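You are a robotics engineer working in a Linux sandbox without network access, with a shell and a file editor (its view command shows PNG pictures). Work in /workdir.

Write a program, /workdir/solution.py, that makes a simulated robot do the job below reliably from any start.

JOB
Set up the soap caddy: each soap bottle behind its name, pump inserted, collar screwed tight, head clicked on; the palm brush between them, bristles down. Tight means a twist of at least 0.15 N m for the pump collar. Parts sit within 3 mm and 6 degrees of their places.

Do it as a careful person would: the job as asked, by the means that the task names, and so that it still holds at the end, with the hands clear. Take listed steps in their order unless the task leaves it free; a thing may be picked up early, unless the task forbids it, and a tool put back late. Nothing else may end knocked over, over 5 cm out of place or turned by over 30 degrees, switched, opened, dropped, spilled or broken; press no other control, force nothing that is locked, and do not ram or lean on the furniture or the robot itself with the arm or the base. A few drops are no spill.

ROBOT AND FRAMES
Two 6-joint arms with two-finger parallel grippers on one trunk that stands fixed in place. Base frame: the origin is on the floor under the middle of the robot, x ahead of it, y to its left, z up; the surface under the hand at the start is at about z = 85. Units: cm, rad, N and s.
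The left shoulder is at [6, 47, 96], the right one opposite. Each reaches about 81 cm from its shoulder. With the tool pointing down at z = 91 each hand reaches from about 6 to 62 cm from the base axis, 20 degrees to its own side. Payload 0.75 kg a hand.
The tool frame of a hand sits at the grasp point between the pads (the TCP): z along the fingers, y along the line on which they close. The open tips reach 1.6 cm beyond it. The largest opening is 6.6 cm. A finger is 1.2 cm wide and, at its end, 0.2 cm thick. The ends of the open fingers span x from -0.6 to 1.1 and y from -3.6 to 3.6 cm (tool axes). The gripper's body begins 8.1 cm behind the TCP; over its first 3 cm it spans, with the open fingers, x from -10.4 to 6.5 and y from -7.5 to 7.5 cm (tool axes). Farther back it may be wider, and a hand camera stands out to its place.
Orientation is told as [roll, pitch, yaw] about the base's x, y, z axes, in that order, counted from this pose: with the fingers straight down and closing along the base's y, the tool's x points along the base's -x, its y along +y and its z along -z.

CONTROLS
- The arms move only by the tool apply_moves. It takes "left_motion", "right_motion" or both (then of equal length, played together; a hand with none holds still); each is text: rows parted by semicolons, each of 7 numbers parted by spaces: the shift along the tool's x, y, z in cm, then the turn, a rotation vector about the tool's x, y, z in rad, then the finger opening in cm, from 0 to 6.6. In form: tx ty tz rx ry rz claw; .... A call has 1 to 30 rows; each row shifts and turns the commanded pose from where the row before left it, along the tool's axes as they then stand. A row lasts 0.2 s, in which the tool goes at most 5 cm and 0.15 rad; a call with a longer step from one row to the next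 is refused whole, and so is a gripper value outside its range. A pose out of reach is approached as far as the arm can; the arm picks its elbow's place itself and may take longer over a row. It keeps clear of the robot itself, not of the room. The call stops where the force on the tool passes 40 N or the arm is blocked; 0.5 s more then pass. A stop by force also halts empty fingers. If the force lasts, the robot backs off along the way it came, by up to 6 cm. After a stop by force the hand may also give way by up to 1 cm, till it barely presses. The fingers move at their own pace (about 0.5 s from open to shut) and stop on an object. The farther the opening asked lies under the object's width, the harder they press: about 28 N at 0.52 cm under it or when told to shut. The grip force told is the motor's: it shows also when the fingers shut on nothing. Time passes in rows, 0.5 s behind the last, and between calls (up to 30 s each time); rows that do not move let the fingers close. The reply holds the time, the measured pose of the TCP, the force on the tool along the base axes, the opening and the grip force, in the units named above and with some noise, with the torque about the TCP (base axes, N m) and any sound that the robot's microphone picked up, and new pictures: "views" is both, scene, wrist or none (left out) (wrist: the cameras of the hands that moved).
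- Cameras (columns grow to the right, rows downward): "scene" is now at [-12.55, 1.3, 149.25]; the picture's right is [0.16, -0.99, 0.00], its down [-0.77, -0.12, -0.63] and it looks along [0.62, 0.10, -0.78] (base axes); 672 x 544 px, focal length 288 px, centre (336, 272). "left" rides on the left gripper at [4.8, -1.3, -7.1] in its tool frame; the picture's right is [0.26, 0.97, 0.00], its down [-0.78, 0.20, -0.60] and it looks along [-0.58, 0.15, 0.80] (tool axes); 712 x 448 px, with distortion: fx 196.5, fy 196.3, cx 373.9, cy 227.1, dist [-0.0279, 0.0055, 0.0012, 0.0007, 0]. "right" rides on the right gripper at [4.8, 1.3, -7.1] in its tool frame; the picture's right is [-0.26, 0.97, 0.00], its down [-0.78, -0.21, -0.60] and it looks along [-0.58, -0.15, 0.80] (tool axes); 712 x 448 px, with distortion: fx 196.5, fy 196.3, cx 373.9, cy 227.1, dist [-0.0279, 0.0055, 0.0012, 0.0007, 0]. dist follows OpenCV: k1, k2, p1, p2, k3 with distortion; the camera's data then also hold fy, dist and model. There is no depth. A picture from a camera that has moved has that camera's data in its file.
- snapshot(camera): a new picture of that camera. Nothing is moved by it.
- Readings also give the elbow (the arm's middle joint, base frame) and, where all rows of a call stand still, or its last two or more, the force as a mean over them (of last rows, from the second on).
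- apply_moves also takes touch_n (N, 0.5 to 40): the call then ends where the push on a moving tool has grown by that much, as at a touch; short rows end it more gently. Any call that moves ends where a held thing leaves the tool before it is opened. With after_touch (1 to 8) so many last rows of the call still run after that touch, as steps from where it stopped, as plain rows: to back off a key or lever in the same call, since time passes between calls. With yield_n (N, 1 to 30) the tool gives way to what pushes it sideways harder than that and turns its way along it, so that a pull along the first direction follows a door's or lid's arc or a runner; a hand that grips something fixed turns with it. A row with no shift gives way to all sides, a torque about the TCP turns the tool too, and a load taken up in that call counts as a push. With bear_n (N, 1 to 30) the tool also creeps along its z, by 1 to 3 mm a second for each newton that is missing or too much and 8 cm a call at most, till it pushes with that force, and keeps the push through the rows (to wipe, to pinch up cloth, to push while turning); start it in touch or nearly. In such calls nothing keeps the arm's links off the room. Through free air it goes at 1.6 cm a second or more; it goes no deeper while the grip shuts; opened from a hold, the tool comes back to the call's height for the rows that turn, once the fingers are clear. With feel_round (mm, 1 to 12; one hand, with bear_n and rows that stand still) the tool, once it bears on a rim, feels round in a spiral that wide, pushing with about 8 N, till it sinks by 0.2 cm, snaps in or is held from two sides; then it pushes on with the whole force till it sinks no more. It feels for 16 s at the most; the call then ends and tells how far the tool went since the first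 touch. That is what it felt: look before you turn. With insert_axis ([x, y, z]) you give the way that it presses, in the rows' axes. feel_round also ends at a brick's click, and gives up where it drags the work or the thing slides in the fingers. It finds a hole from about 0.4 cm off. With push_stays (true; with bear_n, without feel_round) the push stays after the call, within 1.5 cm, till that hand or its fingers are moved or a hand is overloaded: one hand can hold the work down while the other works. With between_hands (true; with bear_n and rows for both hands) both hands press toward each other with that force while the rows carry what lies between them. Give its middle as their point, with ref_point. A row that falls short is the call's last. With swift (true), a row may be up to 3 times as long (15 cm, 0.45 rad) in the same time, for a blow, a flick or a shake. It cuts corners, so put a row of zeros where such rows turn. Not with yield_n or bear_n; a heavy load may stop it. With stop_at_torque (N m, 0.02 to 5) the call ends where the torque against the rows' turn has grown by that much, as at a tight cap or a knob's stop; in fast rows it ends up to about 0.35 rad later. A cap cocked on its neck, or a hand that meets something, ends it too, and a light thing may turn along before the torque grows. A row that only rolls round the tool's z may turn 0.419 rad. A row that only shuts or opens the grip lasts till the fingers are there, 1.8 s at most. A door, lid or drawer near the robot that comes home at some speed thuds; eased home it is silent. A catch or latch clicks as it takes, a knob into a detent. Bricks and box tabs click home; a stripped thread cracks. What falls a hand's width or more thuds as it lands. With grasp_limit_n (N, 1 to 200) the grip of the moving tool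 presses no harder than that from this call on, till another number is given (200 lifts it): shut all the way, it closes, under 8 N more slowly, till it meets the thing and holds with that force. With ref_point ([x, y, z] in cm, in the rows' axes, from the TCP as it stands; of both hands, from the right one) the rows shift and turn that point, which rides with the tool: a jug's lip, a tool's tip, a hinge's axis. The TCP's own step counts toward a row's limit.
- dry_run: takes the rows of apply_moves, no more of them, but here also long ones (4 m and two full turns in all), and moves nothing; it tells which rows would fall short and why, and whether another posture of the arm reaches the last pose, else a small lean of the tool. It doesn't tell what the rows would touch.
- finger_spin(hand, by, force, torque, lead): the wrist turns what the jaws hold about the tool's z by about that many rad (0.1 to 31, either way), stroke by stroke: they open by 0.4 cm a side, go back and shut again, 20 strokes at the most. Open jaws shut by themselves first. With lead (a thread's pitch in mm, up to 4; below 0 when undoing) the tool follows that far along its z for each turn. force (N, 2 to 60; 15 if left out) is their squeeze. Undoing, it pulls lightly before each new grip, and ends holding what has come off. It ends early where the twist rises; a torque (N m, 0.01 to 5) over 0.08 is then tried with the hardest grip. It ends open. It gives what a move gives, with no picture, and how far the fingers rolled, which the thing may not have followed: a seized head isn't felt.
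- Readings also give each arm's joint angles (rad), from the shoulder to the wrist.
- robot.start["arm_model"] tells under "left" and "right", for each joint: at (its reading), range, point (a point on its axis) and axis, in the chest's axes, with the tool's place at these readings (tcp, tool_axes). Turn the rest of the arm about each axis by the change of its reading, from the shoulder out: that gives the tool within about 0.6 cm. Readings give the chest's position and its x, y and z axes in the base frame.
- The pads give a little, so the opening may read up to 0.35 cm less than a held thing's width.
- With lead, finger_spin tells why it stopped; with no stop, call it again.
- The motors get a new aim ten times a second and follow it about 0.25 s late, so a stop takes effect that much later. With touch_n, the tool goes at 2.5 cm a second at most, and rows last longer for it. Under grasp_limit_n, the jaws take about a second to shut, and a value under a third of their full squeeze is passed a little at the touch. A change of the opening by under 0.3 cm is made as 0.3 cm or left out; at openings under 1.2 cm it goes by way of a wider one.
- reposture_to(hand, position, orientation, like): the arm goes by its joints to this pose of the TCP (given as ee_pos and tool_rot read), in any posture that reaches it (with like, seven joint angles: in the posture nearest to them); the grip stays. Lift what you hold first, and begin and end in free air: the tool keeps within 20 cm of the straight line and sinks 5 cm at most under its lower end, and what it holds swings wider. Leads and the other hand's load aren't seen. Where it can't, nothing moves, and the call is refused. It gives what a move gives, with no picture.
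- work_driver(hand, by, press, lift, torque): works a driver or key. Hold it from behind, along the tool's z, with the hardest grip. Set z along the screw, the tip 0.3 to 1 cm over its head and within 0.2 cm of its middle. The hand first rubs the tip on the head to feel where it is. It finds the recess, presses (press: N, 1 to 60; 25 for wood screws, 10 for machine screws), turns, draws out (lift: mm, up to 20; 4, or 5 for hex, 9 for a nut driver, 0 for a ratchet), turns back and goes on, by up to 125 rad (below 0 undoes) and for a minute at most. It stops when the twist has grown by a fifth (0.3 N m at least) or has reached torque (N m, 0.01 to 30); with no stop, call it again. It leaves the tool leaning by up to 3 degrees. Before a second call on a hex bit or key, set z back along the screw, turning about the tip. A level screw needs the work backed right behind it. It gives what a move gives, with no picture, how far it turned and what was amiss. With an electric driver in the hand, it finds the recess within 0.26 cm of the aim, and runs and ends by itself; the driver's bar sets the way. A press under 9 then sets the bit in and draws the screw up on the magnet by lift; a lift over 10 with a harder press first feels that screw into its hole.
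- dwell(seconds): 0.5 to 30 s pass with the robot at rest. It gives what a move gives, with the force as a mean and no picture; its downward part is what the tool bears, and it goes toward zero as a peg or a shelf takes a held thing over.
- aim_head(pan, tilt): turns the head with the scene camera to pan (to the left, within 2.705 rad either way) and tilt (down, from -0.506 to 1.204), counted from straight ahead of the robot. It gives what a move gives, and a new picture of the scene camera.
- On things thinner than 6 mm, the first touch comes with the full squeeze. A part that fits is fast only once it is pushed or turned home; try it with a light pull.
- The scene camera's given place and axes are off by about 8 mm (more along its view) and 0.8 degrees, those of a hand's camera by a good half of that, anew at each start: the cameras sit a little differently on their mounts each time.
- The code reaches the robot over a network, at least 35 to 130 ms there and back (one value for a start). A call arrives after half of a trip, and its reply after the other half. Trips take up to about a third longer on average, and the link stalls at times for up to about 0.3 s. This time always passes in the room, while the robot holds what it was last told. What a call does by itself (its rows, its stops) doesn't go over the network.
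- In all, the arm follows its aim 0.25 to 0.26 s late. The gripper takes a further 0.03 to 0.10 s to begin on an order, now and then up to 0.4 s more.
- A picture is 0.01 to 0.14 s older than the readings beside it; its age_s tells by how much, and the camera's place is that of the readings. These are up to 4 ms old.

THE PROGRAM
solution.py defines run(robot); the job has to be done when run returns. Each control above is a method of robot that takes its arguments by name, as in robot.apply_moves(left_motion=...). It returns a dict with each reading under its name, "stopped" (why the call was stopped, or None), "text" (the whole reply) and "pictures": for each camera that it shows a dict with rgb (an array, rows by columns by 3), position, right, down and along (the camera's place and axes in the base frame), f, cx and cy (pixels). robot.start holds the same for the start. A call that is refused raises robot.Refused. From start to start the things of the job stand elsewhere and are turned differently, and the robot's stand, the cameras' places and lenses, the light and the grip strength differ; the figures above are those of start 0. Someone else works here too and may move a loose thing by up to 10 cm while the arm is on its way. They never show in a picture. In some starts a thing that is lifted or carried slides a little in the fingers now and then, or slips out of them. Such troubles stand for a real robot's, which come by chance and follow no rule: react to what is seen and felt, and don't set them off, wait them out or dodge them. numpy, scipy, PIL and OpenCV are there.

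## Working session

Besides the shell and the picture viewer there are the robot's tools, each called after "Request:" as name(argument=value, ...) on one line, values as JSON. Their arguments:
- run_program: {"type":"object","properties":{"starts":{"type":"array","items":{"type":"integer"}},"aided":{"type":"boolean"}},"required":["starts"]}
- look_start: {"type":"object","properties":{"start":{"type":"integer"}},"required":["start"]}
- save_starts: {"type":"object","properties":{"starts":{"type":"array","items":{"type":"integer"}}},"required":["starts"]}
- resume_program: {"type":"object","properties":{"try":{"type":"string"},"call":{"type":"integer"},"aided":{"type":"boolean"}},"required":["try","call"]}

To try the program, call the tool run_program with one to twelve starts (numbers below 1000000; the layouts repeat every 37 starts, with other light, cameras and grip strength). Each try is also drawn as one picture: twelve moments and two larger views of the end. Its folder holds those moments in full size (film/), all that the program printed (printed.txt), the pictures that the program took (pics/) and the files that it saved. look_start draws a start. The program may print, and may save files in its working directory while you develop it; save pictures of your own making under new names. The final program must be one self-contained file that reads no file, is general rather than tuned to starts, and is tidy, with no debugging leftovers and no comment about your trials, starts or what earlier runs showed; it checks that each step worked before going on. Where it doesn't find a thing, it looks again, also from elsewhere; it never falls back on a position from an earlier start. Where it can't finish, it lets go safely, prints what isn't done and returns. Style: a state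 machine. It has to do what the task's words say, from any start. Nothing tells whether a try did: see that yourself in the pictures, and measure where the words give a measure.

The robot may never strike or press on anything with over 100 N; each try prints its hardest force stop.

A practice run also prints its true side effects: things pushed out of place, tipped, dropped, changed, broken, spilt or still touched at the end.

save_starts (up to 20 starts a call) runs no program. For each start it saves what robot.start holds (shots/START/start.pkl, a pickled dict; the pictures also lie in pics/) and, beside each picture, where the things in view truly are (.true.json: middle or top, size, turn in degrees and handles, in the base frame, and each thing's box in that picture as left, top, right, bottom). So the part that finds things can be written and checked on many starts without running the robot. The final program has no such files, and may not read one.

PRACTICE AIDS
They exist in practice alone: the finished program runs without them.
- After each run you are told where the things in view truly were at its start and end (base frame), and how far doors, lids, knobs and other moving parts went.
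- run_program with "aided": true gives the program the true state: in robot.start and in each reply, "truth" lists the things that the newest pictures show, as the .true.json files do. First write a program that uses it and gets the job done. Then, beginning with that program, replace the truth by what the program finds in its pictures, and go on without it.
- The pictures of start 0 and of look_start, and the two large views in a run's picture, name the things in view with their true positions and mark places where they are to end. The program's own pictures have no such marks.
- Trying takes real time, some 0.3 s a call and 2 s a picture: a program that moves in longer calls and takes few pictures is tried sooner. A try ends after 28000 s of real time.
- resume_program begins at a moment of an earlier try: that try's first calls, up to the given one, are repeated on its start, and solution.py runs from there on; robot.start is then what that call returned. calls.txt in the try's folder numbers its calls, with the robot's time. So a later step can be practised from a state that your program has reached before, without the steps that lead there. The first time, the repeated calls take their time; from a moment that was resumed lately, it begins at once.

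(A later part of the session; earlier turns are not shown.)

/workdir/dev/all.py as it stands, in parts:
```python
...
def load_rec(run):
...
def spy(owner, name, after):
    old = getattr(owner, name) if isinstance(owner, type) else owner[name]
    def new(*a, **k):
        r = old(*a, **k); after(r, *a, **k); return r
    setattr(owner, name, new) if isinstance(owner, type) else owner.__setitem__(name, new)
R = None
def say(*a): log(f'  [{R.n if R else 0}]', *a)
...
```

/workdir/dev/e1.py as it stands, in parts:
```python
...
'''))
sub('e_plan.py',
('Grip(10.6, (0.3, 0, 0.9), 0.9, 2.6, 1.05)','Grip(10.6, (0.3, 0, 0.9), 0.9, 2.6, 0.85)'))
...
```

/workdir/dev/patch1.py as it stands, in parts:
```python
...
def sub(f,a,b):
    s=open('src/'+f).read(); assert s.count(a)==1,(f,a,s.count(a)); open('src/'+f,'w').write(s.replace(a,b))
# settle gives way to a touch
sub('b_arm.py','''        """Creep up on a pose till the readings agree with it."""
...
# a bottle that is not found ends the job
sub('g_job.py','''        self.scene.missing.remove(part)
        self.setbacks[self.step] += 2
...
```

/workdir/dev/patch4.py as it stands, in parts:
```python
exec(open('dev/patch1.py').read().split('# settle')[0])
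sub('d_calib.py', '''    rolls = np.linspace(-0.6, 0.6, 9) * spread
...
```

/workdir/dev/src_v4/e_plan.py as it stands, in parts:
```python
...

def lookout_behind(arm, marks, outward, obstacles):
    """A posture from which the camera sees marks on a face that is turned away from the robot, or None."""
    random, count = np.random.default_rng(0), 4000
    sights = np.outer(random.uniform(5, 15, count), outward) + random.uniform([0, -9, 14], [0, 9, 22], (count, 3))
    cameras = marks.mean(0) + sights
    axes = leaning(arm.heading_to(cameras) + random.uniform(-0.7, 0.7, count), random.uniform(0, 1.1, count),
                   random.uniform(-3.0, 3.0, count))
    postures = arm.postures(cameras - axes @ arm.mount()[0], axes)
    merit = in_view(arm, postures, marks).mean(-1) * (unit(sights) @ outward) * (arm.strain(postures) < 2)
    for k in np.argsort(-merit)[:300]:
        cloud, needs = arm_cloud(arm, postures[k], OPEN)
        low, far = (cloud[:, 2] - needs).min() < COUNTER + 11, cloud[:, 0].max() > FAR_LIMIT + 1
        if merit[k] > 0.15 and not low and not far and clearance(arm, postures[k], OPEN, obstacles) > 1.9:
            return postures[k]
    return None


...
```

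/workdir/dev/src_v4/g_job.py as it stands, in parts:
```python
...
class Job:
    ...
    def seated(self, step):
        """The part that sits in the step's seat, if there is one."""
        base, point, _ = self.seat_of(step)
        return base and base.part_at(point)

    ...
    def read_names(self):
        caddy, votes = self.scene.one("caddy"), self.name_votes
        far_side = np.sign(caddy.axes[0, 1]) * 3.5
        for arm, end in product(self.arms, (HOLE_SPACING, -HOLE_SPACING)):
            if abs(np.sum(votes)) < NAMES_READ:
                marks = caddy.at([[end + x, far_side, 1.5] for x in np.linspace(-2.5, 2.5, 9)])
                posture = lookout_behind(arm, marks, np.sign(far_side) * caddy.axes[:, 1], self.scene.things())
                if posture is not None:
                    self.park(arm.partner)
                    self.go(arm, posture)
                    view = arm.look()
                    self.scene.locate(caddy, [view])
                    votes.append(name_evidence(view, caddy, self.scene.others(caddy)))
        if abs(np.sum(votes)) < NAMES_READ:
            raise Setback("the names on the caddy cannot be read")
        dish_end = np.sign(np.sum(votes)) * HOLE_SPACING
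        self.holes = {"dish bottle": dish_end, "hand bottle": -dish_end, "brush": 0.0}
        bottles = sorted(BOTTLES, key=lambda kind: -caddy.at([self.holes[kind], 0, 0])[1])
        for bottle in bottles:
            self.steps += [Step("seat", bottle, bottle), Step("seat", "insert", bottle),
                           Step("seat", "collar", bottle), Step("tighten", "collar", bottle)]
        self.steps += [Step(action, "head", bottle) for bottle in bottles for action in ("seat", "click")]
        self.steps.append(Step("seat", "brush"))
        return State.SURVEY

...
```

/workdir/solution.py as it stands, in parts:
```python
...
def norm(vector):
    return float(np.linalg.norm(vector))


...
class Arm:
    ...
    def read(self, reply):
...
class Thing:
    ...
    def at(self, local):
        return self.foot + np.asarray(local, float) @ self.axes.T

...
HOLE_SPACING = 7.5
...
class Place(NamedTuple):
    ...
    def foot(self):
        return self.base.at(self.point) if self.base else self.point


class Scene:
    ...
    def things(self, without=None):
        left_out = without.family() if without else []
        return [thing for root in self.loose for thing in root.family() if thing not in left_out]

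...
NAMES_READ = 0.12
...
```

View /workdir/dev/pp.png

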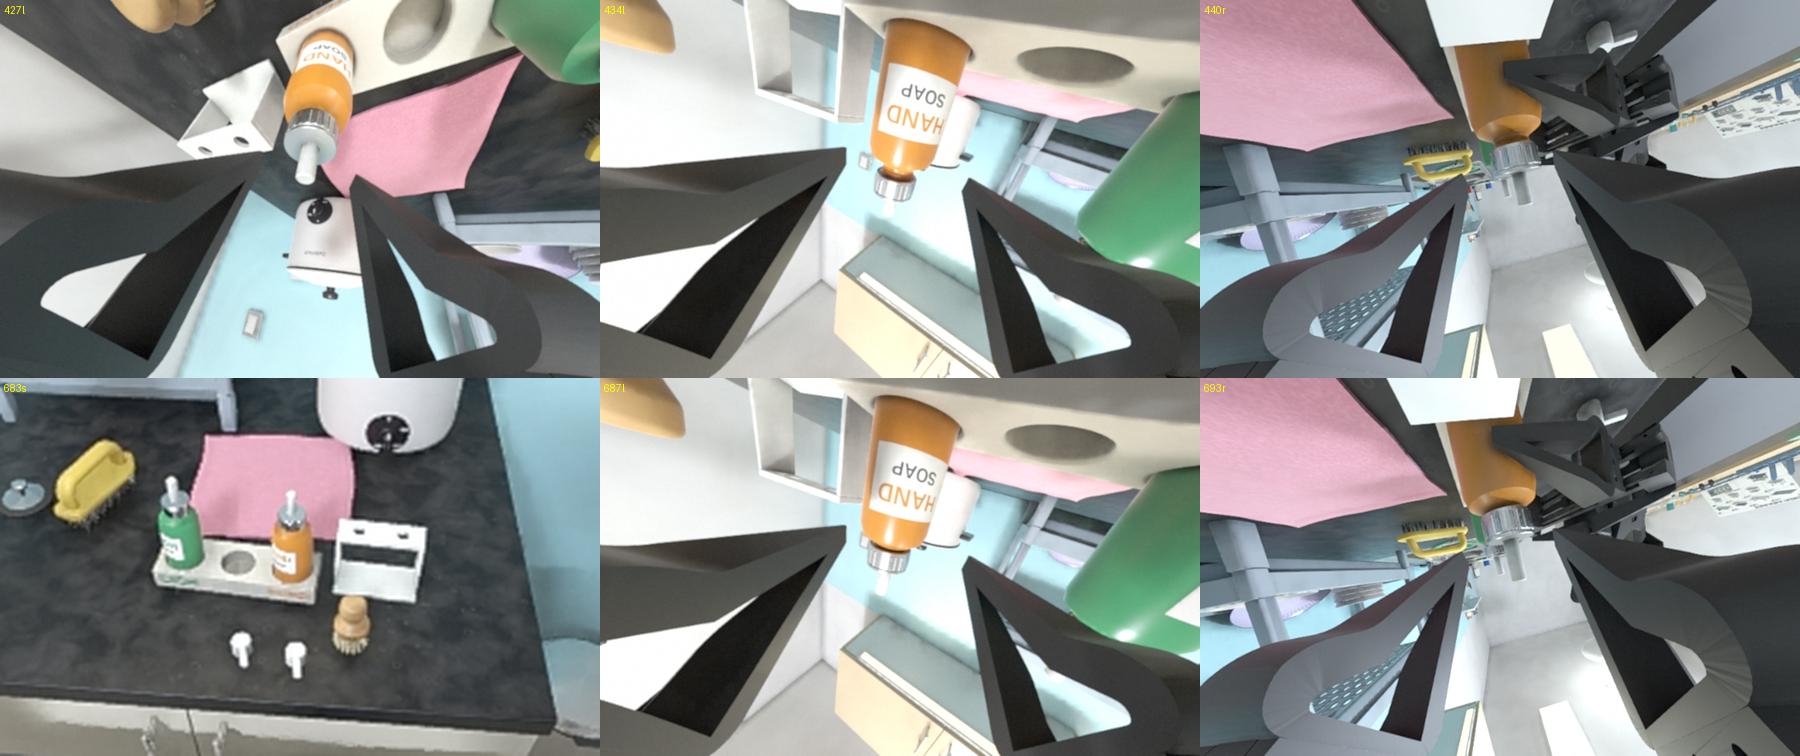

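```bash
cd /workdir && python3 - <<'EOF'
exec(open('dev/patch1.py').read().split('# settle')[0])
sub('e_plan.py', '''def lookout_behind(arm, marks, outward, obstacles):''', '''def lookout_behind(arm, marks, outward, obstacles, seed):''')
sub('e_plan.py', '''    random, count = np.random.default_rng(0), 4000
''', '''    random, count = np.random.default_rng(seed), 4000
''')
sub('g_job.py', '''        far_side = np.sign(caddy.axes[0, 1]) * 3.5
        for arm, end in product(self.arms, (HOLE_SPACING, -HOLE_SPACING)):
            if abs(np.sum(votes)) < NAMES_READ:
                marks = caddy.at([[end + x, far_side, 1.5] for x in np.linspace(-2.5, 2.5, 9)])
                posture = lookout_behind(arm, marks, np.sign(far_side) * caddy.axes[:, 1], self.scene.things())
''', '''        far_side, seeds = np.sign(caddy.axes[0, 1]), 4 * self.setbacks[None] + np.arange(4)
        for seed, arm, end in product(seeds, self.arms, (HOLE_SPACING, -HOLE_SPACING)):
            if abs(np.sum(votes)) < NAMES_READ:
                marks = caddy.at([[end + x, 3.5 * far_side, 1.5] for x in np.linspace(-2.5, 2.5, 9)])
                posture = lookout_behind(arm, marks, far_side * caddy.axes[:, 1], self.scene.things(), seed)
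''')
EOF
cat > dev/twistspy.txt <<'EOF'
def _tw(r, job, way, collar):
    rep = R.snapshot(camera=way.arm.name); ts = rep.get('truth') or []
    near = lambda key: min([t for t in ts if key in t['name']], key=lambda t: norm(np.array(t['centre'][:2]) - collar.foot[:2]), default=None)
    c, b = near('collar'), near('bottle')
    say('TW turned %.0f' % np.degrees(job.seated(job.step).turned), c and (c['yaw'], c['centre'][2], c.get('tilt')), b and (b['yaw'], b.get('tilt')), 'rel', c and b and round((c['yaw'] - b['yaw']) % 360))
spy(Job, 'take_collar', _tw)
EOF
bash dev/build.sh "$(cat dev/twistspy.txt)"; tail -8 solution.py
```

```text
RESUMING = False
STOP = lambda job, st: False
def _tw(r, job, way, collar):
    rep = R.snapshot(camera=way.arm.name); ts = rep.get('truth') or []
    near = lambda key: min([t for t in ts if key in t['name']], key=lambda t: norm(np.array(t['centre'][:2]) - collar.foot[:2]), default=None)
    c, b = near('collar'), near('bottle')
    say('TW turned %.0f' % np.degrees(job.seated(job.step).turned), c and (c['yaw'], c['centre'][2], c.get('tilt')), b and (b['yaw'], b.get('tilt')), 'rel', c and b and round((c['yaw'] - b['yaw']) % 360))
spy(Job, 'take_collar', _tw)
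```

Request:
run_program(starts=[1071,1078,35,5], aided=true)

```text
start 1071: the program ran to its end; ended at 1930 s after 952 calls; force stops 0; side effects: none; picture: runs/057_start1071/film.png
truly, at the start (base frame, cm): soap caddy middle [46.3, 14.7, 86.5], turned -93.0 degrees; dish soap bottle middle [34.4, 54.2, 90.8], turned -102.0 degrees; pump insert middle [46.8, -2.2, 91.9], turned -95.0 degrees; hand soap bottle middle [44.4, 37.6, 90.8], turned -100.0 degrees; pump insert middle [46.3, -7.8, 91.9], turned -95.0 degrees; palm brush middle [36.2, -1.6, 88.7], turned 153.0 degrees; pump collar middle [36.8, 17.7, 85.9], turned 11.0 degrees; pump head middle [32.2, 11.7, 86.1], turned -75.0 degrees; pump collar middle [33.0, 24.5, 85.9], turned -162.0 degrees; pump head middle [31.2, 4.9, 86.1], turned -82.0 degrees; pump stand middle [46.6, -5.0, 89.7], turned -95.0 degrees; scrubbing brush middle [60.7, 38.1, 89.2], turned -20.0 degrees; sink stopper middle [59.0, 50.0, 86.9], turned -90.0 degrees; dish cloth middle [66.2, 11.8, 85.3], its own corners [[52.5, 24.0, 85.5], [53.8, -0.9, 85.3], [78.8, 0.0, 85.5], [77.7, 25.0, 85.4]], 100% lying open
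truly, at the end (base frame, cm): soap caddy middle [46.1, 14.6, 86.5], turned -94.0 degrees; dish soap bottle middle [46.6, 22.0, 91.6], turned -134.0 degrees; hand soap bottle middle [45.6, 7.0, 91.6], turned -127.0 degrees; pump insert middle [45.5, 7.0, 94.9], turned -76.0 degrees; pump collar middle [45.6, 7.0, 97.1], turned -1.0 degrees; pump head middle [45.6, 22.6, 100.9], turned -120.0 degrees; pump collar middle [46.6, 22.0, 97.1], turned -163.0 degrees; pump head middle [44.6, 7.8, 100.9], turned -130.0 degrees; scrubbing brush middle [60.7, 38.1, 89.2], turned -20.0 degrees; sink stopper middle [59.0, 50.0, 86.9], turned -90.0 degrees
truly, parts that move: rice cooker heat dial turns from 210 (shut) to 0 (open) degrees: 210 at the start, 210 to 210 on the way, 210 at the end; left store cupboard door turns from 0 (shut) to 108 (open) degrees: 0 at the start, 0 to 0 on the way, 0 at the end; right store cupboard door turns from 0 (shut) to 108 (open) degrees: 0 at the start, 0 to 0 on the way, 0 at the end
Setback in CARRY: stopped in row 5 (left hand): the held thing left the tool; the commanded pose is now the measured one
Setback in SEEK: no brush is in sight
Setback in SEEK: no brush is in sight
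Setback in SEEK: no brush is in sight
Not done: seat the brush

start 1078: the program ran to its end; ended at 1103 s after 682 calls; force stops 0; side effects: none; picture: runs/057_start1078/film.png
truly, at the start (base frame, cm): soap caddy middle [52.4, 6.4, 86.5], turned 89.0 degrees; dish soap bottle middle [38.5, 34.1, 90.8], turned -89.0 degrees; pump insert middle [52.4, -15.5, 91.9], turned -90.0 degrees; hand soap bottle middle [50.0, 28.0, 90.8], turned 128.0 degrees; pump insert middle [52.4, -21.1, 91.9], turned -90.0 degrees; palm brush middle [38.2, -22.2, 88.7], turned 131.0 degrees; pump collar middle [40.8, 8.0, 85.9], turned -119.0 degrees; pump head middle [42.7, 15.0, 86.1], turned -109.0 degrees; pump collar middle [36.0, 19.4, 85.9], turned -88.0 degrees; pump head middle [41.3, -7.4, 86.1], turned 106.0 degrees; pump stand middle [52.4, -18.3, 89.7], turned -90.0 degrees; scrubbing brush middle [65.7, 28.1, 89.2], turned -20.0 degrees
truly, at the end (base frame, cm): soap caddy middle [52.4, 6.3, 86.5], turned 89.0 degrees; dish soap bottle middle [52.3, -1.1, 91.6], turned 2.0 degrees; pump insert middle [52.3, -1.1, 94.9], turned -95.0 degrees; hand soap bottle middle [52.6, 13.8, 91.6], turned 109.0 degrees; pump insert middle [52.7, 13.7, 94.9], turned -79.0 degrees; palm brush middle [52.5, 6.4, 89.5], turned 121.0 degrees; pump collar middle [52.6, 13.8, 97.1], turned -124.0 degrees; pump head middle [51.5, 14.1, 100.9], turned -111.0 degrees; pump collar middle [52.3, -1.1, 97.1], turned 3.0 degrees; pump head middle [53.1, -0.2, 100.9], turned 139.0 degrees; pump stand middle [52.2, -18.3, 89.7], turned -91.0 degrees; sink stopper middle [64.0, 40.0, 86.9], turned -90.0 degrees
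truly, parts that move: rice cooker heat dial turns from 210 (shut) to 0 (open) degrees: 210 at the start, 210 to 210 on the way, 210 at the end; left store cupboard door turns from 0 (shut) to 108 (open) degrees: 0 at the start, 0 to 0 on the way, 0 at the end; right store cupboard door turns from 0 (shut) to 108 (open) degrees: 0 at the start, 0 to 0 on the way, 0 at the end

start 35: the program ran to its end; ended at 1100 s after 711 calls; force stops 0; side effects: none; picture: runs/057_start35/film.png
truly, at the start (base frame, cm): soap caddy middle [46.3, 14.7, 86.5], turned -93.0 degrees; dish soap bottle middle [34.4, 54.2, 90.8], turned -102.0 degrees; pump insert middle [46.8, -2.2, 91.9], turned -95.0 degrees; hand soap bottle middle [44.4, 37.6, 90.8], turned -100.0 degrees; pump insert middle [46.3, -7.8, 91.9], turned -95.0 degrees; palm brush middle [36.2, -1.6, 88.7], turned 153.0 degrees; pump collar middle [36.8, 17.7, 85.9], turned 11.0 degrees; pump head middle [32.2, 11.7, 86.1], turned -75.0 degrees; pump collar middle [33.0, 24.5, 85.9], turned -162.0 degrees; pump head middle [31.2, 4.9, 86.1], turned -82.0 degrees; pump stand middle [46.6, -5.0, 89.7], turned -95.0 degrees; scrubbing brush middle [60.7, 38.1, 89.2], turned -20.0 degrees; dish cloth middle [66.2, 11.8, 85.3], its own corners [[52.5, 24.0, 85.5], [53.8, -0.9, 85.3], [78.8, 0.0, 85.5], [77.7, 25.0, 85.4]], 100% lying open; sink stopper middle [59.0, 50.0, 86.9], turned -90.0 degrees
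truly, at the end (base frame, cm): soap caddy middle [46.3, 14.6, 86.5], turned -93.0 degrees; dish soap bottle middle [46.7, 22.1, 91.6], turned -144.0 degrees; hand soap bottle middle [45.9, 7.1, 91.6], turned -131.0 degrees; pump insert middle [45.9, 7.1, 94.9], turned -79.0 degrees; palm brush middle [46.4, 14.6, 89.5], turned -147.0 degrees; pump collar middle [45.9, 7.1, 97.1], turned -8.0 degrees; pump head middle [45.6, 22.6, 100.9], turned -120.0 degrees; pump collar middle [46.7, 22.1, 97.1], turned -168.0 degrees; pump head middle [45.0, 7.9, 100.9], turned -130.0 degrees; scrubbing brush middle [60.7, 38.1, 89.2], turned -20.0 degrees; sink stopper middle [59.0, 50.0, 86.9], turned -90.0 degrees
truly, parts that move: rice cooker heat dial turns from 210 (shut) to 0 (open) degrees: 210 at the start, 210 to 210 on the way, 210 at the end; left store cupboard door turns from 0 (shut) to 108 (open) degrees: 0 at the start, 0 to 0 on the way, 0 at the end; right store cupboard door turns from 0 (shut) to 108 (open) degrees: 0 at the start, 0 to 0 on the way, 0 at the end

start 5: the program ran to its end; ended at 1060 s after 688 calls; force stops 0; side effects: none; picture: runs/057_start5/film.png
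truly, at the start (base frame, cm): soap caddy middle [52.4, 6.4, 86.5], turned 89.0 degrees; dish soap bottle middle [38.5, 34.2, 90.8], turned -89.0 degrees; pump insert middle [52.4, -15.5, 91.9], turned -90.0 degrees; hand soap bottle middle [50.0, 28.1, 90.8], turned 128.0 degrees; pump insert middle [52.4, -21.1, 91.9], turned -90.0 degrees; palm brush middle [38.2, -22.2, 88.7], turned 131.0 degrees; pump collar middle [40.8, 8.0, 85.9], turned -119.0 degrees; pump head middle [42.7, 15.0, 86.1], turned -109.0 degrees; pump collar middle [36.0, 19.4, 85.9], turned -88.0 degrees; pump head middle [41.3, -7.4, 86.1], turned 106.0 degrees; pump stand middle [52.4, -18.3, 89.7], turned -90.0 degrees
truly, at the end (base frame, cm): soap caddy middle [52.5, 6.3, 86.5], turned 89.0 degrees; dish soap bottle middle [52.3, -1.3, 91.6], turned 2.0 degrees; pump insert middle [52.5, 13.6, 94.9], turned -98.0 degrees; hand soap bottle middle [52.5, 13.7, 91.6], turned 115.0 degrees; pump insert middle [52.3, -1.4, 94.9], turned -94.0 degrees; palm brush middle [52.6, 6.2, 89.5], turned -149.0 degrees; pump collar middle [52.5, 13.7, 97.1], turned -122.0 degrees; pump head middle [51.5, 14.3, 100.9], turned -121.0 degrees; pump collar middle [52.3, -1.3, 97.1], turned 155.0 degrees; pump head middle [53.0, -0.5, 100.9], turned 139.0 degrees; pump stand middle [52.4, -18.2, 89.7], turned -91.0 degrees; sink stopper middle [64.0, 40.0, 86.9], turned -90.0 degrees; scrubbing brush middle [65.7, 28.1, 89.2], turned -20.0 degrees
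truly, parts that move: rice cooker heat dial turns from 210 (shut) to 0 (open) degrees: 210 at the start, 210 to 210 on the way, 210 at the end; right store cupboard door turns from 0 (shut) to 108 (open) degrees: 0 at the start, 0 to 0 on the way, 0 at the end
```

```bash
cd /workdir && for s in 1071 35; do echo == $s; awk '/SCREW/{n++} n>=2' runs/057_start$s/log.txt | grep -E "TW|follow right|SCREW|SETBACK" | sed -E 's/follow right \[[^]]*\]//; s/F \[[^]]*\]//' | head -120 | tail -42 | cut -c1-150; done
```

```text
== 1071
  [450]  yaw 153 3.28  T [0.05 0.05 0.04] [ 0.31 -0.36  0.01] 
  [458] TW turned 120 (-111.0, 97.6, 1) (-131.0, 1) rel 20
  [459]  yaw 153 3.31  T [0.03 0.13 0.07] [ 0.1  -0.22  0.04] 
  [465] TW turned 160 (-150.0, 97.6, 1) (-130.0, 1) rel 340
  [466]  yaw 153 3.28  T [0.11 0.05 0.03] [ 0.24 -0.28 -0.04] 
  [473] TW turned 200 (171.0, 97.6, 1) (-129.0, 1) rel 300
  [474]  yaw 153 3.31  T [-0.06 -0.02  0.05] [ 0.13 -0.23 -0.01] 
  [482] TW turned 240 (131.0, 97.5, 1) (-129.0, 1) rel 260
  [483]  yaw 153 3.31  T [0.02 0.02 0.02] [ 0.1  -0.15  0.01] 
  [489] TW turned 280 (90.0, 97.5, 1) (-128.0, 1) rel 218
  [490]  yaw 153 3.31  T [ 0.13 -0.04  0.02] [ 0.15 -0.22  0.04] 
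  [495] TW turned 320 (50.0, 97.5, 1) (-128.0, 1) rel 178
  [496]  yaw 153 3.31  T [-0.01  0.06  0.05] [ 0.12 -0.2   0.  ] 
  [501] TW turned 360 (11.0, 97.4, 1) (-128.0, 1) rel 139
  [502]  yaw 153 3.31  T [-0.01  0.06  0.04] [ 0.1  -0.15  0.02] 
  [509] TW turned 400 (-30.0, 97.4, 1) (-128.0, 1) rel 98
  [510]  yaw 153 3.31  T [0.03 0.07 0.02] [ 0.13 -0.22  0.  ] 
  [515] TW turned 440 (-72.0, 97.4, 1) (-127.0, 1) rel 55
  [516]  yaw 153 3.31  T [-0.05  0.13  0.07] [ 0.03 -0.12  0.  ] 
  [521] TW turned 480 (-112.0, 97.3, 1) (-127.0, 1) rel 15
  [522]  yaw 153 3.35  T [0.01 0.06 0.03] [ 0.09 -0.09  0.02] 
  [527] TW turned 520 (-152.0, 97.3, 1) (-127.0, 1) rel 335
  [528]  yaw 153 3.35  T [0.03 0.02 0.06] [ 0.06 -0.17  0.01] 
  [535] TW turned 560 (167.0, 97.3, 1) (-127.0, 1) rel 294
  [536]  yaw 153 3.31  T [-0.01  0.04  0.04] [ 0.01 -0.13  0.05] 
  [544] TW turned 600 (128.0, 97.2, 1) (-127.0, 1) rel 255
  [545]  yaw 153 3.31  T [-0.07  0.19  0.06] [ 0.02 -0.07  0.04] 
  [550] TW turned 640 (88.0, 97.2, 1) (-127.0, 1) rel 215
  [551]  yaw 165 3.35  T [-0.07  0.1   0.09] [ 0.   -0.05  0.  ] 
  [552]  yaw 153 3.35  T [-0.02  0.12  0.07] [ 0.02 -0.12  0.04] 
  [557] TW turned 680 (48.0, 97.2, 1) (-127.0, 1) rel 175
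  [558]  yaw -179 3.35  T [ 0.03 -0.07  0.04] [ 0.08 -0.04  0.  ] 
  [559]  yaw 169 3.35  T [-0.01 -0.02  0.07] [ 0.13 -0.04  0.  ] 
  [560]  yaw 157 3.35  T [-0.02  0.05  0.1 ] [ 0.15 -0.11 -0.03] 
  [561]  yaw 153 3.35  T [0.1  0.04 0.1 ] [ 0.07 -0.12 -0.02] 
  [567] TW turned 720 (7.0, 97.1, 1) (-127.0, 1) rel 134
  [568]  yaw -179 3.31  T [ 0.   -0.04  0.23] [ 0.05 -0.02 -0.16] 
  [569]  yaw 169 3.35  T [-0.01 -0.05  0.32] [ 0.13 -0.11 -0.3 ] 
  SETBACK stopped in row 5 (left hand): the held thing left the tool; the commanded pose is now the measured one ['carry:2143', 'watch:1845', 'go:1757
  SETBACK no brush is in sight ['seek:2059']
  SETBACK no brush is in sight ['seek:2059']
  SETBACK no brush is in sight ['seek:2059']
== 35
  [459]  yaw 163 3.32  T [ 0.11 -0.02  0.03] [ 0.29 -0.09  0.03] 
  [464] TW turned 210 (155.0, 97.5, 0) (-131.0, 0) rel 286
  [465]  yaw 163 3.33  T [0.02 0.15 0.04] [ 0.   -0.05 -0.02] 
  [473] TW turned 240 (125.0, 97.5, 0) (-130.0, 0) rel 255
  [474]  yaw 163 3.29  T [0.29 0.21 0.07] [ 0.05 -0.12 -0.03] 
  [479] TW turned 270 (95.0, 97.5, 1) (-130.0, 1) rel 225
  [480]  yaw 163 3.33  T [0.11 0.16 0.08] [ 0.06 -0.12  0.  ] 
  [485] TW turned 300 (65.0, 97.5, 1) (-130.0, 0) rel 195
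  [486]  yaw 163 3.33  T [-0.05  0.12  0.04] [-0.02  0.01  0.  ] 
  [491] TW turned 330 (35.0, 97.4, 1) (-130.0, 1) rel 165
  [492]  yaw 163 3.3  T [-0.04  0.24  0.07] [ 0.08 -0.12  0.01] 
  [499] TW turned 360 (7.0, 97.4, 1) (-130.0, 1) rel 137
  [500]  yaw 163 3.31  T [0.06 0.07 0.06] [-0.06 -0.03  0.  ] 
  [507] TW turned 390 (-24.0, 97.4, 0) (-130.0, 0) rel 106
  [508]  yaw 163 3.32  T [0.15 0.16 0.06] [ 0.16 -0.16 -0.03] 
  [513] TW turned 420 (-53.0, 97.3, 0) (-130.0, 0) rel 77
  [514]  yaw 163 3.3  T [-0.03  0.11  0.04] [ 0.07 -0.11  0.01] 
  [519] TW turned 450 (-83.0, 97.3, 0) (-130.0, 0) rel 47
  [520]  yaw 163 3.32  T [0.13 0.11 0.05] [ 0.02 -0.03 -0.03] 
  [525] TW turned 480 (-113.0, 97.3, 0) (-130.0, 0) rel 17
  [526]  yaw 163 3.33  T [0.2  0.02 0.07] [ 0.11 -0.14 -0.01] 
  [531] TW turned 510 (-143.0, 97.3, 0) (-130.0, 0) rel 347
  [532]  yaw 163 3.3  T [-0.04 -0.08  0.06] [ 0.11 -0.01 -0.03] 
  [537] TW turned 540 (-173.0, 97.2, 0) (-130.0, 0) rel 317
  [538]  yaw 163 3.32  T [0.07 0.04 0.07] [ 0.2  -0.18 -0.06] 
  [543] TW turned 570 (158.0, 97.2, 0) (-130.0, 0) rel 288
  [544]  yaw 163 3.33  T [-0.01  0.05  0.03] [-0.05 -0.09 -0.01] 
  [550] TW turned 600 (128.0, 97.2, 0) (-130.0, 0) rel 258
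  [551]  yaw 163 3.3  T [0.17 0.02 0.05] [-0.03 -0.07  0.01] 
  [556] TW turned 630 (98.0, 97.2, 0) (-130.0, 0) rel 228
  [557]  yaw 163 3.32  T [ 0.08 -0.1   0.05] [-0.04 -0.06 -0.01] 
  [562] TW turned 660 (68.0, 97.1, 0) (-130.0, 0) rel 198
  [563]  yaw -179 3.33  T [0.12 0.02 0.05] [ 0.02 -0.15 -0.01] 
  [564]  yaw 170 3.33  T [-0.03  0.07  0.06] [ 0.01 -0.13  0.01] 
  [565]  yaw 163 3.33  T [-0.02  0.09  0.05] [ 0.1  -0.15  0.  ] 
  [570] TW turned 690 (38.0, 97.1, 0) (-130.0, 0) rel 168
  [571]  yaw -178 3.31  T [-0.15  0.06  0.06] [ 0.05 -0.1  -0.01] 
  [572]  yaw 170 3.31  T [0.17 0.05 0.07] [-0.09  0.   -0.02] 
  [573]  yaw 163 3.31  T [0.21 0.07 0.08] [-0.1  -0.07 -0.05] 
  [578] TW turned 720 (8.0, 97.1, 0) (-130.0, 0) rel 138
  [579]  yaw -178 3.3  T [ 0.09 -0.03  0.18] [ 0.31 -0.09 -0.13] 
  [580]  yaw 171 3.29  T [ 0.11 -0.06  0.32] [ 0.22 -0.03 -0.28] 
```

```bash
cd /workdir && awk '/PICK seat the brush/{n++} n>=1' runs/057_start1071/log.txt | grep -v "   fit" | head -50 | cut -c1-220; grep READ_NAMES -A12 runs/057_start1078/log.txt | grep -v fit | head -20;  grep READ_NAMES -A12 runs/057_start5/log.txt | grep -v fit | head -20
```

```text
[659] PICK seat the brush t=None cpu=65
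  [663] locate True 1 brush:7.3,-2.3,0.2
  [665] locate True 2 brush:6.3,-1.9,0.3
  [668] locate True 3 brush:6.3,-2.0,0.2
  [670] grip left 0 3.1
[672] CARRY seat the brush t=1084.6 cpu=66
  SETBACK stopped in row 5 (left hand): the held thing left the tool; the commanded pose is now the measured one ['carry:2143', 'watch:1845', 'go:1757', 'travel:437', 'new:2499', 'follow:429', 'send:396', 'call:374', 'no
[673] RECOVER seat the brush t=1086.3 cpu=66
  [675] grip left 2.5 2.48
[676] SURVEY seat the brush t=1090.2 cpu=66
  [680] stock caddy:8.0,-3.3,1.1 y0 dish bottle:8.1,-2.5,1.1 insert:8.0,-2.6,1.1 collar:8.0,-2.6,1.1 head:7.5,-2.6,0.1 y0 hand bottle:7.2,-1.0,0.8 insert:7.7,-1.2,-0.2 collar:6.6,-1.2,-0.2 head:7.3,-1.5,-0.2 y0 t2  scrub
[680] CHOOSE seat the brush t=None cpu=66
[680] SEEK seat the brush t=None cpu=66
  SETBACK no brush is in sight ['seek:2059']
[761] RECOVER seat the brush t=1333.3 cpu=98
[761] SURVEY seat the brush t=1333.3 cpu=98
  [763] stock caddy:8.0,-3.3,1.1 y0 dish bottle:8.1,-2.5,1.1  collar:8.0,-2.6,1.1 head:7.5,-2.6,0.1 y0 hand bottle:7.2,-1.0,0.8  collar:6.6,-1.2,-0.2 head:7.3,-1.5,-0.2 y0 t2  scrubber:-1.9,-3.0,0.0
[763] CHOOSE seat the brush t=None cpu=99
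[763] PLAN seat the brush t=None cpu=99
[763] SEEK seat the brush t=None cpu=99
  SETBACK no brush is in sight ['seek:2059']
[855] RECOVER seat the brush t=1632.1 cpu=140
[855] SURVEY seat the brush t=1632.1 cpu=140
  [857] stock caddy:8.0,-3.3,1.1 y0 dish bottle:8.1,-2.5,1.1 insert:8.0,-2.6,1.1 collar:8.0,-2.6,1.1 head:7.5,-2.6,0.1 y0 hand bottle:7.2,-1.0,0.8 insert:7.7,-1.2,-0.2 collar:6.6,-1.2,-0.2 head:7.3,-1.5,-0.2 y0 t2  scrub
[857] CHOOSE seat the brush t=None cpu=140
[857] PLAN seat the brush t=None cpu=140
[857] SEEK seat the brush t=None cpu=140
  SETBACK no brush is in sight ['seek:2059']
[950] RECOVER seat the brush t=1925.4 cpu=180
[950] SURVEY seat the brush t=1925.4 cpu=180
  [952] stock caddy:8.0,-3.3,1.1 y0 dish bottle:8.1,-2.5,1.1  collar:8.0,-2.6,1.1 head:7.5,-2.6,0.1 y0 hand bottle:7.2,-1.0,0.8  collar:6.6,-1.2,-0.2 head:7.3,-1.5,-0.2 y0 t2  scrubber:-1.9,-3.0,0.0
[952] CHOOSE seat the brush t=None cpu=180
[952] FINISH  t=None cpu=180
end [952] t=None cpu=180
[42] READ_NAMES  t=None cpu=21
  [44] locate True 1 caddy:0.2,2.7,-0.1 y1
  [44] names -0.062
  [47] locate True 1 caddy:0.1,2.2,0.3 y1
  [47] names -0.136
[47] SURVEY  t=139.4 cpu=21
  [50] stock caddy:0.1,2.2,0.3 y1 stand:6.7,2.0,0.0 y0 insert:6.7,2.0,0.0 insert:6.7,2.0,0.0 dish bottle:2.0,3.0,0.0 hand bottle:-1.0,4.0,0.0 brush:9.0,2.0,0.0 collar:-1.0,0.0,0.0 collar:-1.0,2.0,0.0 head:0.7,1.9,0.0 y-1 head:5.5,1.3,0.0 y4 
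[50] CHOOSE  t=None cpu=22
[50] PLAN seat the hand bottle t=None cpu=22
[44] READ_NAMES  t=None cpu=21
  [47] locate True 1 caddy:-6.7,4.9,0.4 y1
  [47] names -0.127
[47] SURVEY  t=129.7 cpu=21
  [50] stock caddy:-6.7,4.9,0.4 y1 stand:-3.8,7.2,0.0 y0 insert:-3.8,7.2,0.0 insert:-3.8,7.2,0.0 dish bottle:-10.0,2.0,0.0 hand bottle:-13.0,3.0,0.0 brush:-3.0,6.0,0.0 collar:-5.0,4.0,0.0 collar:-9.0,2.0,0.0 head:-2.5,5.3,0.0 y4 head:-7.3,5.9,0.0 y-1 scrubber:-17.2,6.9,0.0
[50] CHOOSE  t=None cpu=22
[50] PLAN seat the hand bottle t=None cpu=22
[50] PICK seat the hand bottle t=None cpu=22
  [52] locate True 1 hand bottle:-8.9,4.0,0.4
```

View /workdir/runs/057_start1071/film.png

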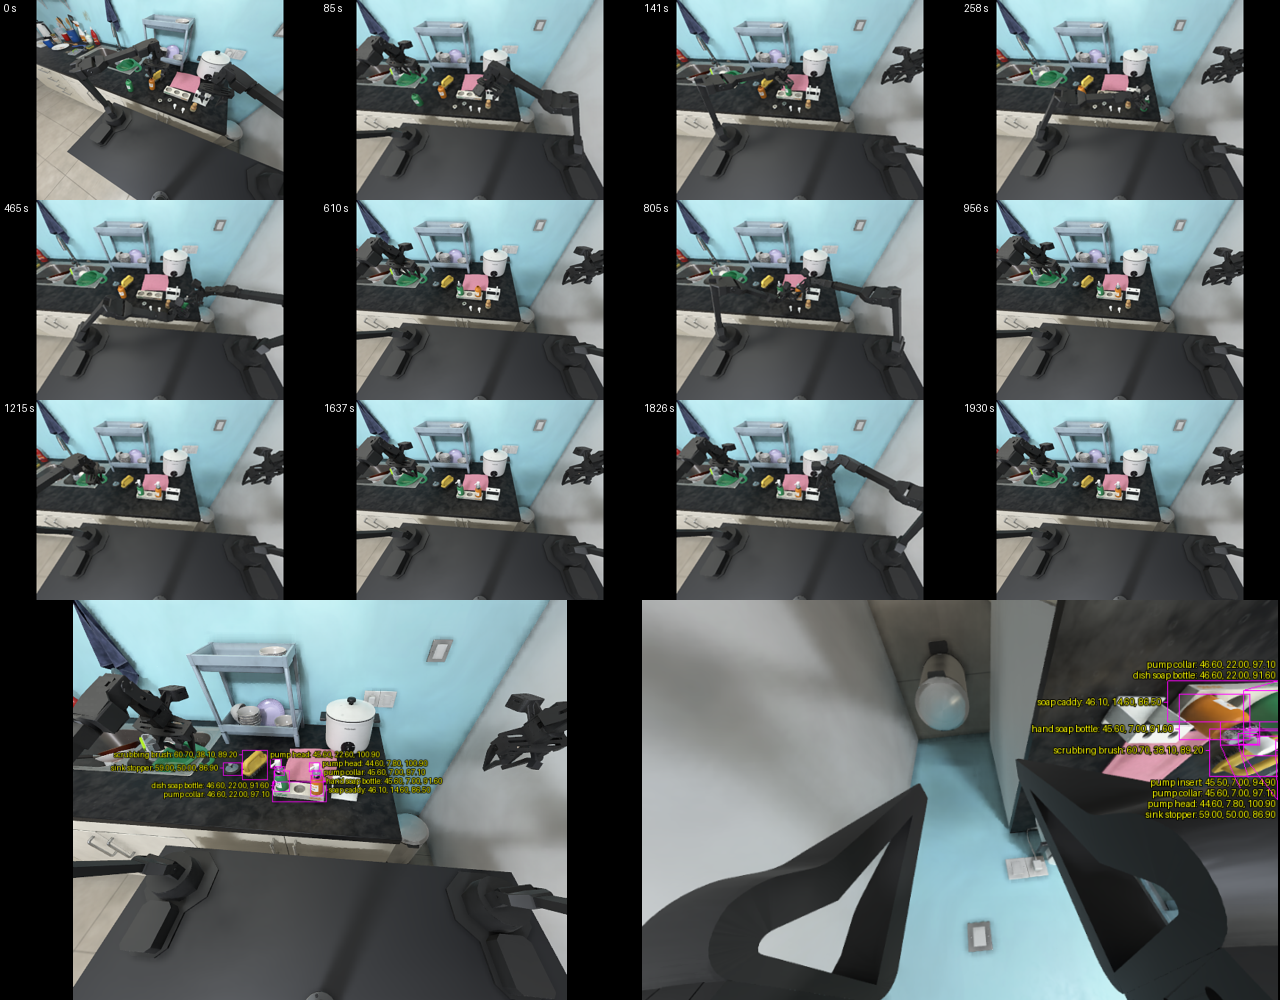

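```bash
cd /workdir && cat > dev/n2.py <<'EOF'
exec(open('/workdir/dev/all.py').read())
rec = load_rec('runs/057_start1071')
for n, name, kw, rep in rec[666:690]:
    b = [t for t in rep.get('truth') or [] if 'palm' in t['name']]
    print(n, name, rep.get('clock'), rep.get('left_ee_pos'), rep.get('left_tool_rot'), rep.get('left_finger_gap'), rep.get('sound'), (rep.get('stopped') or '')[:50], [(t['centre'], t.get('tilt')) for t in b], [os.path.basename(p['file']) for p in rep['pictures'].values()])
print(rec[673][2]); print(rec[673][3]['text']); print(rec[674][3]['text'][-300:])
EOF
python3 dev/n2.py | cut -c1-900; sed -n 1,30p src/e_plan.py; sed -n 200,258p src/e_plan.py
```

```text
666 apply_moves 1076.8 [33.11, 5.71, 93.84] [0.035, -1.22, -1.059] 4.97 None  [([36.2, -1.6, 88.7], 0)] []
667 apply_moves 1078.2 [35.49, 2.21, 91.6] [0.051, -1.215, -1.065] 4.97 None  [([36.2, -1.6, 88.7], 0)] []
668 apply_moves 1079.0 [35.54, 2.14, 91.63] [0.05, -1.217, -1.064] 4.97 None  [([36.2, -1.6, 88.7], 0)] ['716_left.png']
669 apply_moves 1081.0 [37.17, -0.59, 90.89] [0.066, -1.218, -1.082] 4.97 None  [([36.2, -1.6, 88.7], 0)] []
670 apply_moves 1082.5 [37.15, -0.71, 90.93] [0.047, -1.22, -1.066] 3.1 None  [([36.1, -1.7, 88.7], 0)] []
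671 apply_moves 1083.3 [37.16, -0.73, 90.93] [0.047, -1.22, -1.066] 3.1 None  [([36.1, -1.7, 88.7], 0)] ['719_left.png']
672 apply_moves 1084.6 [36.9, -0.65, 94.07] [0.059, -1.223, -1.086] 3.1 None  [([35.9, -1.6, 91.9], 0)] []
673 apply_moves 1086.3 [35.68, 5.02, 103.01] [-0.159, -1.245, -0.813] 0.0 None stopped in row 5 (left hand): the held thing left  [([30.4, 6.8, 88.5], 67)] []
674 apply_moves 1087.4 [35.63, 5.01, 103.05] [-0.166, -1.244, -0.81] 0.0 None  [([17.9, 5.0, 6.4], 102)] []
675 apply_moves 1088.8 [35.67, 4.98, 103.2] [-0.173, -1.251, -0.803] 2.48 None  [([22.5, 6.3, 6.7], 92)] []
676 apply_moves 1090.2 [33.16, 9.08, 104.71] [-0.154, -1.257, -0.822] 2.48 None  [([22.5, 6.3, 6.7], 92)] []
677 apply_moves 1091.5 [37.33, 11.76, 109.18] [-0.168, -1.339, -0.693] 2.48 None  [([22.5, 6.3, 6.7], 92)] []
678 apply_moves 1092.9 [36.37, 15.41, 102.08] [-0.009, -0.923, -0.768] 2.48 None  [([22.5, 6.3, 6.7], 92)] []
679 apply_moves 1095.9 [31.79, 41.89, 115.49] [-0.028, -0.274, -0.204] 2.48 None  [([22.5, 6.3, 6.7], 92)] []
680 snapshot None None None None None  [([22.5, 6.3, 6.7], 92)] ['728_scene.png']
681 apply_moves 1102.0 [22.06, -4.72, 103.1] [0.068, -0.641, -0.592] 2.48 None  [([22.5, 6.3, 6.7], 92)] []
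682 apply_moves 1102.9 [22.13, -4.78, 103.12] [0.066, -0.646, -0.59] 2.48 None  [] ['730_left.png']
683 apply_moves 1107.1 [40.31, 22.16, 108.29] [0.293, -0.538, -1.946] 2.48 None  [] []
684 apply_moves 1107.9 [40.26, 22.13, 108.31] [0.295, -0.539, -1.95] 2.48 None  [] ['732_left.png']
685 apply_moves 1111.7 [20.98, 16.5, 106.88] [0.012, -0.4, -0.696] 2.48 None  [] []
686 apply_moves 1112.5 [20.95, 16.52, 106.84] [0.014, -0.4, -0.695] 2.48 None  [] ['734_left.png']
687 apply_moves 1116.2 [38.64, 6.29, 108.96] [-0.59, -0.141, 0.998] 2.48 None  [] []
688 apply_moves 1117.0 [38.68, 6.26, 108.97] [-0.59, -0.141, 1.0] 2.48 None  [] ['736_left.png']
689 apply_moves 1125.8 [23.21, -0.72, 111.55] [0.007, -0.271, -0.716] 2.48 None  [] []
{'left_motion': '-0.74212 0.49198 -2.99801 -0.00692 0.01417 -0.00026 0.00000;-1.05343 -0.05643 -2.88795 0.00038 -0.00009 -0.00028 0.00000;-0.72190 -0.06054 -2.91549 -0.00038 -0.00009 -0.00012 0.00000;-2.75768 1.18635 0.48406 -0.02030 -0.02469 -0.05489 0.00000;-2.16613 1.12264 0.27429 -0.02242 -0.01204 -0.05489 0.00000'}
clock: 1086.3
left_ee_pos: [35.68, 5.02, 103.01]
left_tool_rot: [-0.159, -1.245, -0.813]
left_wrist_force: [-0.6, 1.3, -2.3]
left_ft_torque: [-0.03, -0.04, -0.01]
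left_finger_gap: 0.0
left_finger_force: 22.0
left_joint angles: [0.939, 0.045, 0.0, 2.101, -0.159, -0.257, 0.192]
left_elbow: [10.31, 41.09, 125.71]
right_ee_pos: [31.49, -42.26, 116.08]
right_tool_rot: [0.032, -0.333, 0.136]
right_wrist_force: [0.1, -1.0, 0.5]
right_ft_torque: [0.01, -0.01, -0.03]
right_finger_gap: 5.04
right_finger_force: 0.1
right_joint angles: [0.166, -0.496, 0.0, 1.737, 0.023, 1.567, 0.026]
right_elbow: [-2.91, -48.52, 125.19]
left joints allow a turn about the tool's z of: [3.316, -2.793]
chest position: [-0.0, 0.01, 95.99]
chest axes: [[1.0, 0.0, 0.0], [0.0, 1.0, 0.0], [0.0, 0.0, 1.0]]
head pan, tilt: [0.079, 0.838]
stopped in row 5 (left hand): the held thing left the tool; the commanded pose is now the measured one
angles: [0.166, -0.496, 0.0, 1.737, 0.023, 1.567, 0.026]
right_elbow: [-2.91, -48.52, 125.19]
left joints allow a turn about the tool's z of: [3.316, -2.793]
chest position: [-0.0, 0.01, 95.99]
chest axes: [[1.0, 0.0, 0.0], [0.0, 1.0, 0.0], [0.0, 0.0, 1.0]]
head pan, tilt: [0.079, 0.838]
heard: thud


# ---------------------------------------------------------------- planning

HAND_BOXES = np.array([[(-0.5, 0, -8.5), (3.5, 7.5, 1.2)], [(4.75, 0, -8.2), (1.75, 2.5, 1.3)],
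                       [(-6.7, 0, -11.6), (3.7, 2.2, 1.9)], [(0, 0, -15), (3, 3, 5.3)]])
NEAR_LIMIT, FAR_LIMIT = 32.0, 69.0
BACK_OFF = 8.0
# How far up, and how far back toward the shoulder, a route may begin or end.
DETOURS = ((5, 0), (10, 0), (6, 7), (16, 0), (13, 10), (22, 14))
SPINS = np.radians(np.arange(-180, 180, 10))
LEANS = (0.0, 0.25, 0.45, 0.65, 0.85, 1.05, 1.25, 1.45, 1.65)
FALLEN_LEANS = [way * lean for lean in np.arange(0.25, 2.7, 0.2) for way in (1, -1)]


class Grip(NamedTuple):
    """Where and how the fingers take a part."""
    height: float   # of the gripped point on the part's axis
    pad: tuple      # where that point lies in the tool's axes
    width: float    # the opening read while the part is held
    opening: float  # the opening with which the fingers come and go
    lean: float     # the best angle between the tool and the part's axis; None to pinch the part's end faces

    def hold(self, lean):
        axes = leaning(0, lean) if self.lean else about(0, np.sign(lean) * np.pi / 2)
        return Hold(self, self.height * UP - axes @ self.pad, axes)

    def leans(self, fallen):
        """The leans that are worth trying, each with its cost."""
        if not self.lean:


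def plan_route(arm, goal, obstacles, load=NOTHING):
    """A joint path to the goal, by way of raised postures where the straight one is crowded."""
    def detours(joints):
        point, axes = arm.pose(joints)
        inward = unit((arm.shoulder - point) * [1, 1, 0])
        shifts = np.array([up * UP + back * inward for up, back in DETOURS])
        if len(load):
            shifts[:, 0] = np.maximum(shifts[:, 0], min(0, NEAR_LIMIT - point[0]))
        postures = arm.postures(point + shifts, np.tile(axes, (len(shifts), 1, 1)), joints)
        return [joints] + [posture for posture in postures if np.isfinite(arm.strain(posture))]

    routes = [np.array([arm.joints, *stops, goal]) for stops in product(detours(arm.joints), detours(goal))]
    routes.sort(key=lambda route: np.linalg.norm(np.diff(arm.pose(route)[0], axis=0), axis=1).sum())
    best, best_room = None, -np.inf
    for route in routes:
        path = np.vstack([arm.sweep(a, b) for a, b in zip(route, route[1:]) if np.any(a != b)] or [goal])
        steps = np.vstack([arm.joints, path])
        steps = np.insert(steps, range(1, len(steps)), (steps[1:] + steps[:-1]) / 2, axis=0)
        points, room = arm.pose(steps)[0], clearance(arm, steps, arm.span(), obstacles, load)
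        room = np.minimum(room, max(FAR_LIMIT, points[0, 0], points[-1, 0]) + 2 - points[:, 0])
        needed = np.min([room[end] + 0.25 * np.linalg.norm(points - points[end], axis=1) for end in (0, -1)], 0)
        spare = np.maximum(room - np.minimum(needed, 1.9), 0.5 * room - 1.2).min()
        if spare > best_room:
            best, best_room = path, spare
        if spare > -0.2:
            break
    if best_room < -1.2 or clearance(arm, goal, arm.span(), obstacles, load) < -0.6:
        arm.mishaps.append(goal)
        raise Setback("there is no clear route")
    return best


def plan_views_near(arm, point, axes, tilts, marks, obstacles, load):
    """Two postures near a pose, tilted by one of the tilts, from which the camera best fixes the place of the marks."""
    ahead = unit(cross(axes[:, 1], UP))
    frame = np.array([ahead, cross(UP, ahead), UP])
    tilts = np.add(tilts, max(0.0, np.arctan2(axes[:, 2] @ ahead, -axes[2, 2]) - 1.2))
    grid = np.array(list(product((3, 0, -4, -8, -13), (-7, -3.5, 0, 3.5, 7), (0, 3, 7, 11), tilts)))
    tilted = Rotation.from_rotvec(grid[:, 3:] * frame[1]).as_matrix() @ axes
    postures = arm.postures(point + grid[:, :3] @ frame, tilted)
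    shares = in_view(arm, postures, marks).mean(-1)
    usable = (arm.strain(postures) < 4) & (shares > 0.3)
    if len(load):
        usable &= arm.pose(postures)[0][:, 0] > min(NEAR_LIMIT, point[0] - 1)
    usable[usable] = clearance(arm, postures[usable], arm.span(), obstacles, load) > 0.8
    if not usable.any():
        raise Setback("the seat cannot be seen from nearby")
    postures, shares, offsets = postures[usable], shares[usable], np.linalg.norm(grid[usable] * [1, 1, 1, 15], axis=1)
    sights = marks.mean(0) - arm.camera_pose(postures)[0]
    knowledge = across(sights) * (shares ** 2 / np.maximum((sights ** 2).sum(1), 100))[:, None, None]
    doubt = np.linalg.inv(knowledge[:, None] + knowledge + np.diag([1e-5, 1e-5, 4e-4]))
    burdens = 0.025 * offsets + 0.06 * arm.strain(postures)
    costs = np.sqrt(doubt[..., 0, 0] + doubt[..., 1, 1]) * (1 + burdens[:, None] + burdens)
    pair = sorted(set(np.unravel_index(np.argmin(costs), costs.shape)), key=lambda k: -offsets[k])
    return postures[pair]
```

```bash
cd /workdir && cat > solution.py <<'EOF'
def run(robot):
    s = robot.start
    print({k: s[k] for k in ('left_ft_torque', 'right_ft_torque', 'left_finger_gap', 'right_finger_gap', 'left_finger_force', 'right_finger_force', 'right_tool_rot')})
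EOF
```

```text
(no output)
```

Request:
resume_program(try="056_start1071", call=622)

```text
start 1071: the program ran to its end; ended at 1059 s after 0 calls; force stops 0; side effects: sc collar0 is still touched; sc hand is still touched; picture: runs/058_start1071/film.png
truly, at the start (base frame, cm): soap caddy middle [46.3, 14.7, 86.5], turned -93.0 degrees; dish soap bottle middle [34.4, 54.2, 90.8], turned -102.0 degrees; pump insert middle [46.8, -2.2, 91.9], turned -95.0 degrees; hand soap bottle middle [44.4, 37.6, 90.8], turned -100.0 degrees; pump insert middle [46.3, -7.8, 91.9], turned -95.0 degrees; palm brush middle [36.2, -1.6, 88.7], turned 153.0 degrees; pump collar middle [36.8, 17.7, 85.9], turned 11.0 degrees; pump head middle [32.2, 11.7, 86.1], turned -75.0 degrees; pump collar middle [33.0, 24.5, 85.9], turned -162.0 degrees; pump head middle [31.2, 4.9, 86.1], turned -82.0 degrees; pump stand middle [46.6, -5.0, 89.7], turned -95.0 degrees; scrubbing brush middle [60.7, 38.1, 89.2], turned -20.0 degrees; sink stopper middle [59.0, 50.0, 86.9], turned -90.0 degrees; dish cloth middle [66.2, 11.8, 85.3], its own corners [[52.5, 24.0, 85.5], [53.8, -0.9, 85.3], [78.8, 0.0, 85.5], [77.7, 25.0, 85.4]], 100% lying open
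truly, at the end (base frame, cm): soap caddy middle [46.0, 14.2, 86.5], turned -95.0 degrees; dish soap bottle middle [46.6, 21.5, 91.6], turned -134.0 degrees; pump insert middle [46.6, 21.5, 94.9], turned -76.0 degrees; hand soap bottle middle [45.3, 6.5, 91.6], turned -133.0 degrees; pump insert middle [45.3, 6.5, 95.0], turned -90.0 degrees; palm brush middle [36.2, -1.6, 88.7], turned 153.0 degrees; pump collar middle [45.3, 6.5, 97.1], turned -10.0 degrees; pump head middle [32.2, 11.7, 86.1], turned -75.0 degrees; pump collar middle [46.6, 21.5, 97.1], turned -167.0 degrees; pump head middle [31.2, 4.9, 86.1], turned -82.0 degrees; pump stand middle [46.3, -4.7, 89.7], turned -94.0 degrees; dish cloth middle [66.2, 11.8, 85.3], its own corners [[52.5, 24.0, 85.5], [53.8, -0.9, 85.3], [78.8, 0.0, 85.5], [77.7, 25.0, 85.4]], 100% lying open; rice cooker heat dial middle [73.3, -6.0, 90.2], turned to 210.0 degrees (shut 210.0, open 0.0); scrubbing brush middle [60.7, 38.1, 89.2], turned -20.0 degrees; rice cooker middle [86.3, -6.0, 94.5], turned -90.0 degrees; rice cooker lid middle [86.3, -6.0, 106.5], turned -90.0 degrees
truly, parts that move: rice cooker heat dial turns from 210 (shut) to 0 (open) degrees: 210 at the start, 210 to 210 on the way, 210 at the end; left store cupboard door turns from 0 (shut) to 108 (open) degrees: 0 at the start, 0 to 0 on the way, 0 at the end
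{'left_ft_torque': [0.41, -0.27, -0.18], 'right_ft_torque': [0.07, -0.14, 0.17], 'left_finger_gap': 4.82, 'right_finger_gap': 3.02, 'left_finger_force': 24.8, 'right_finger_force': 28.2, 'right_tool_rot': [0.033, -1.012, 1.231]}
```

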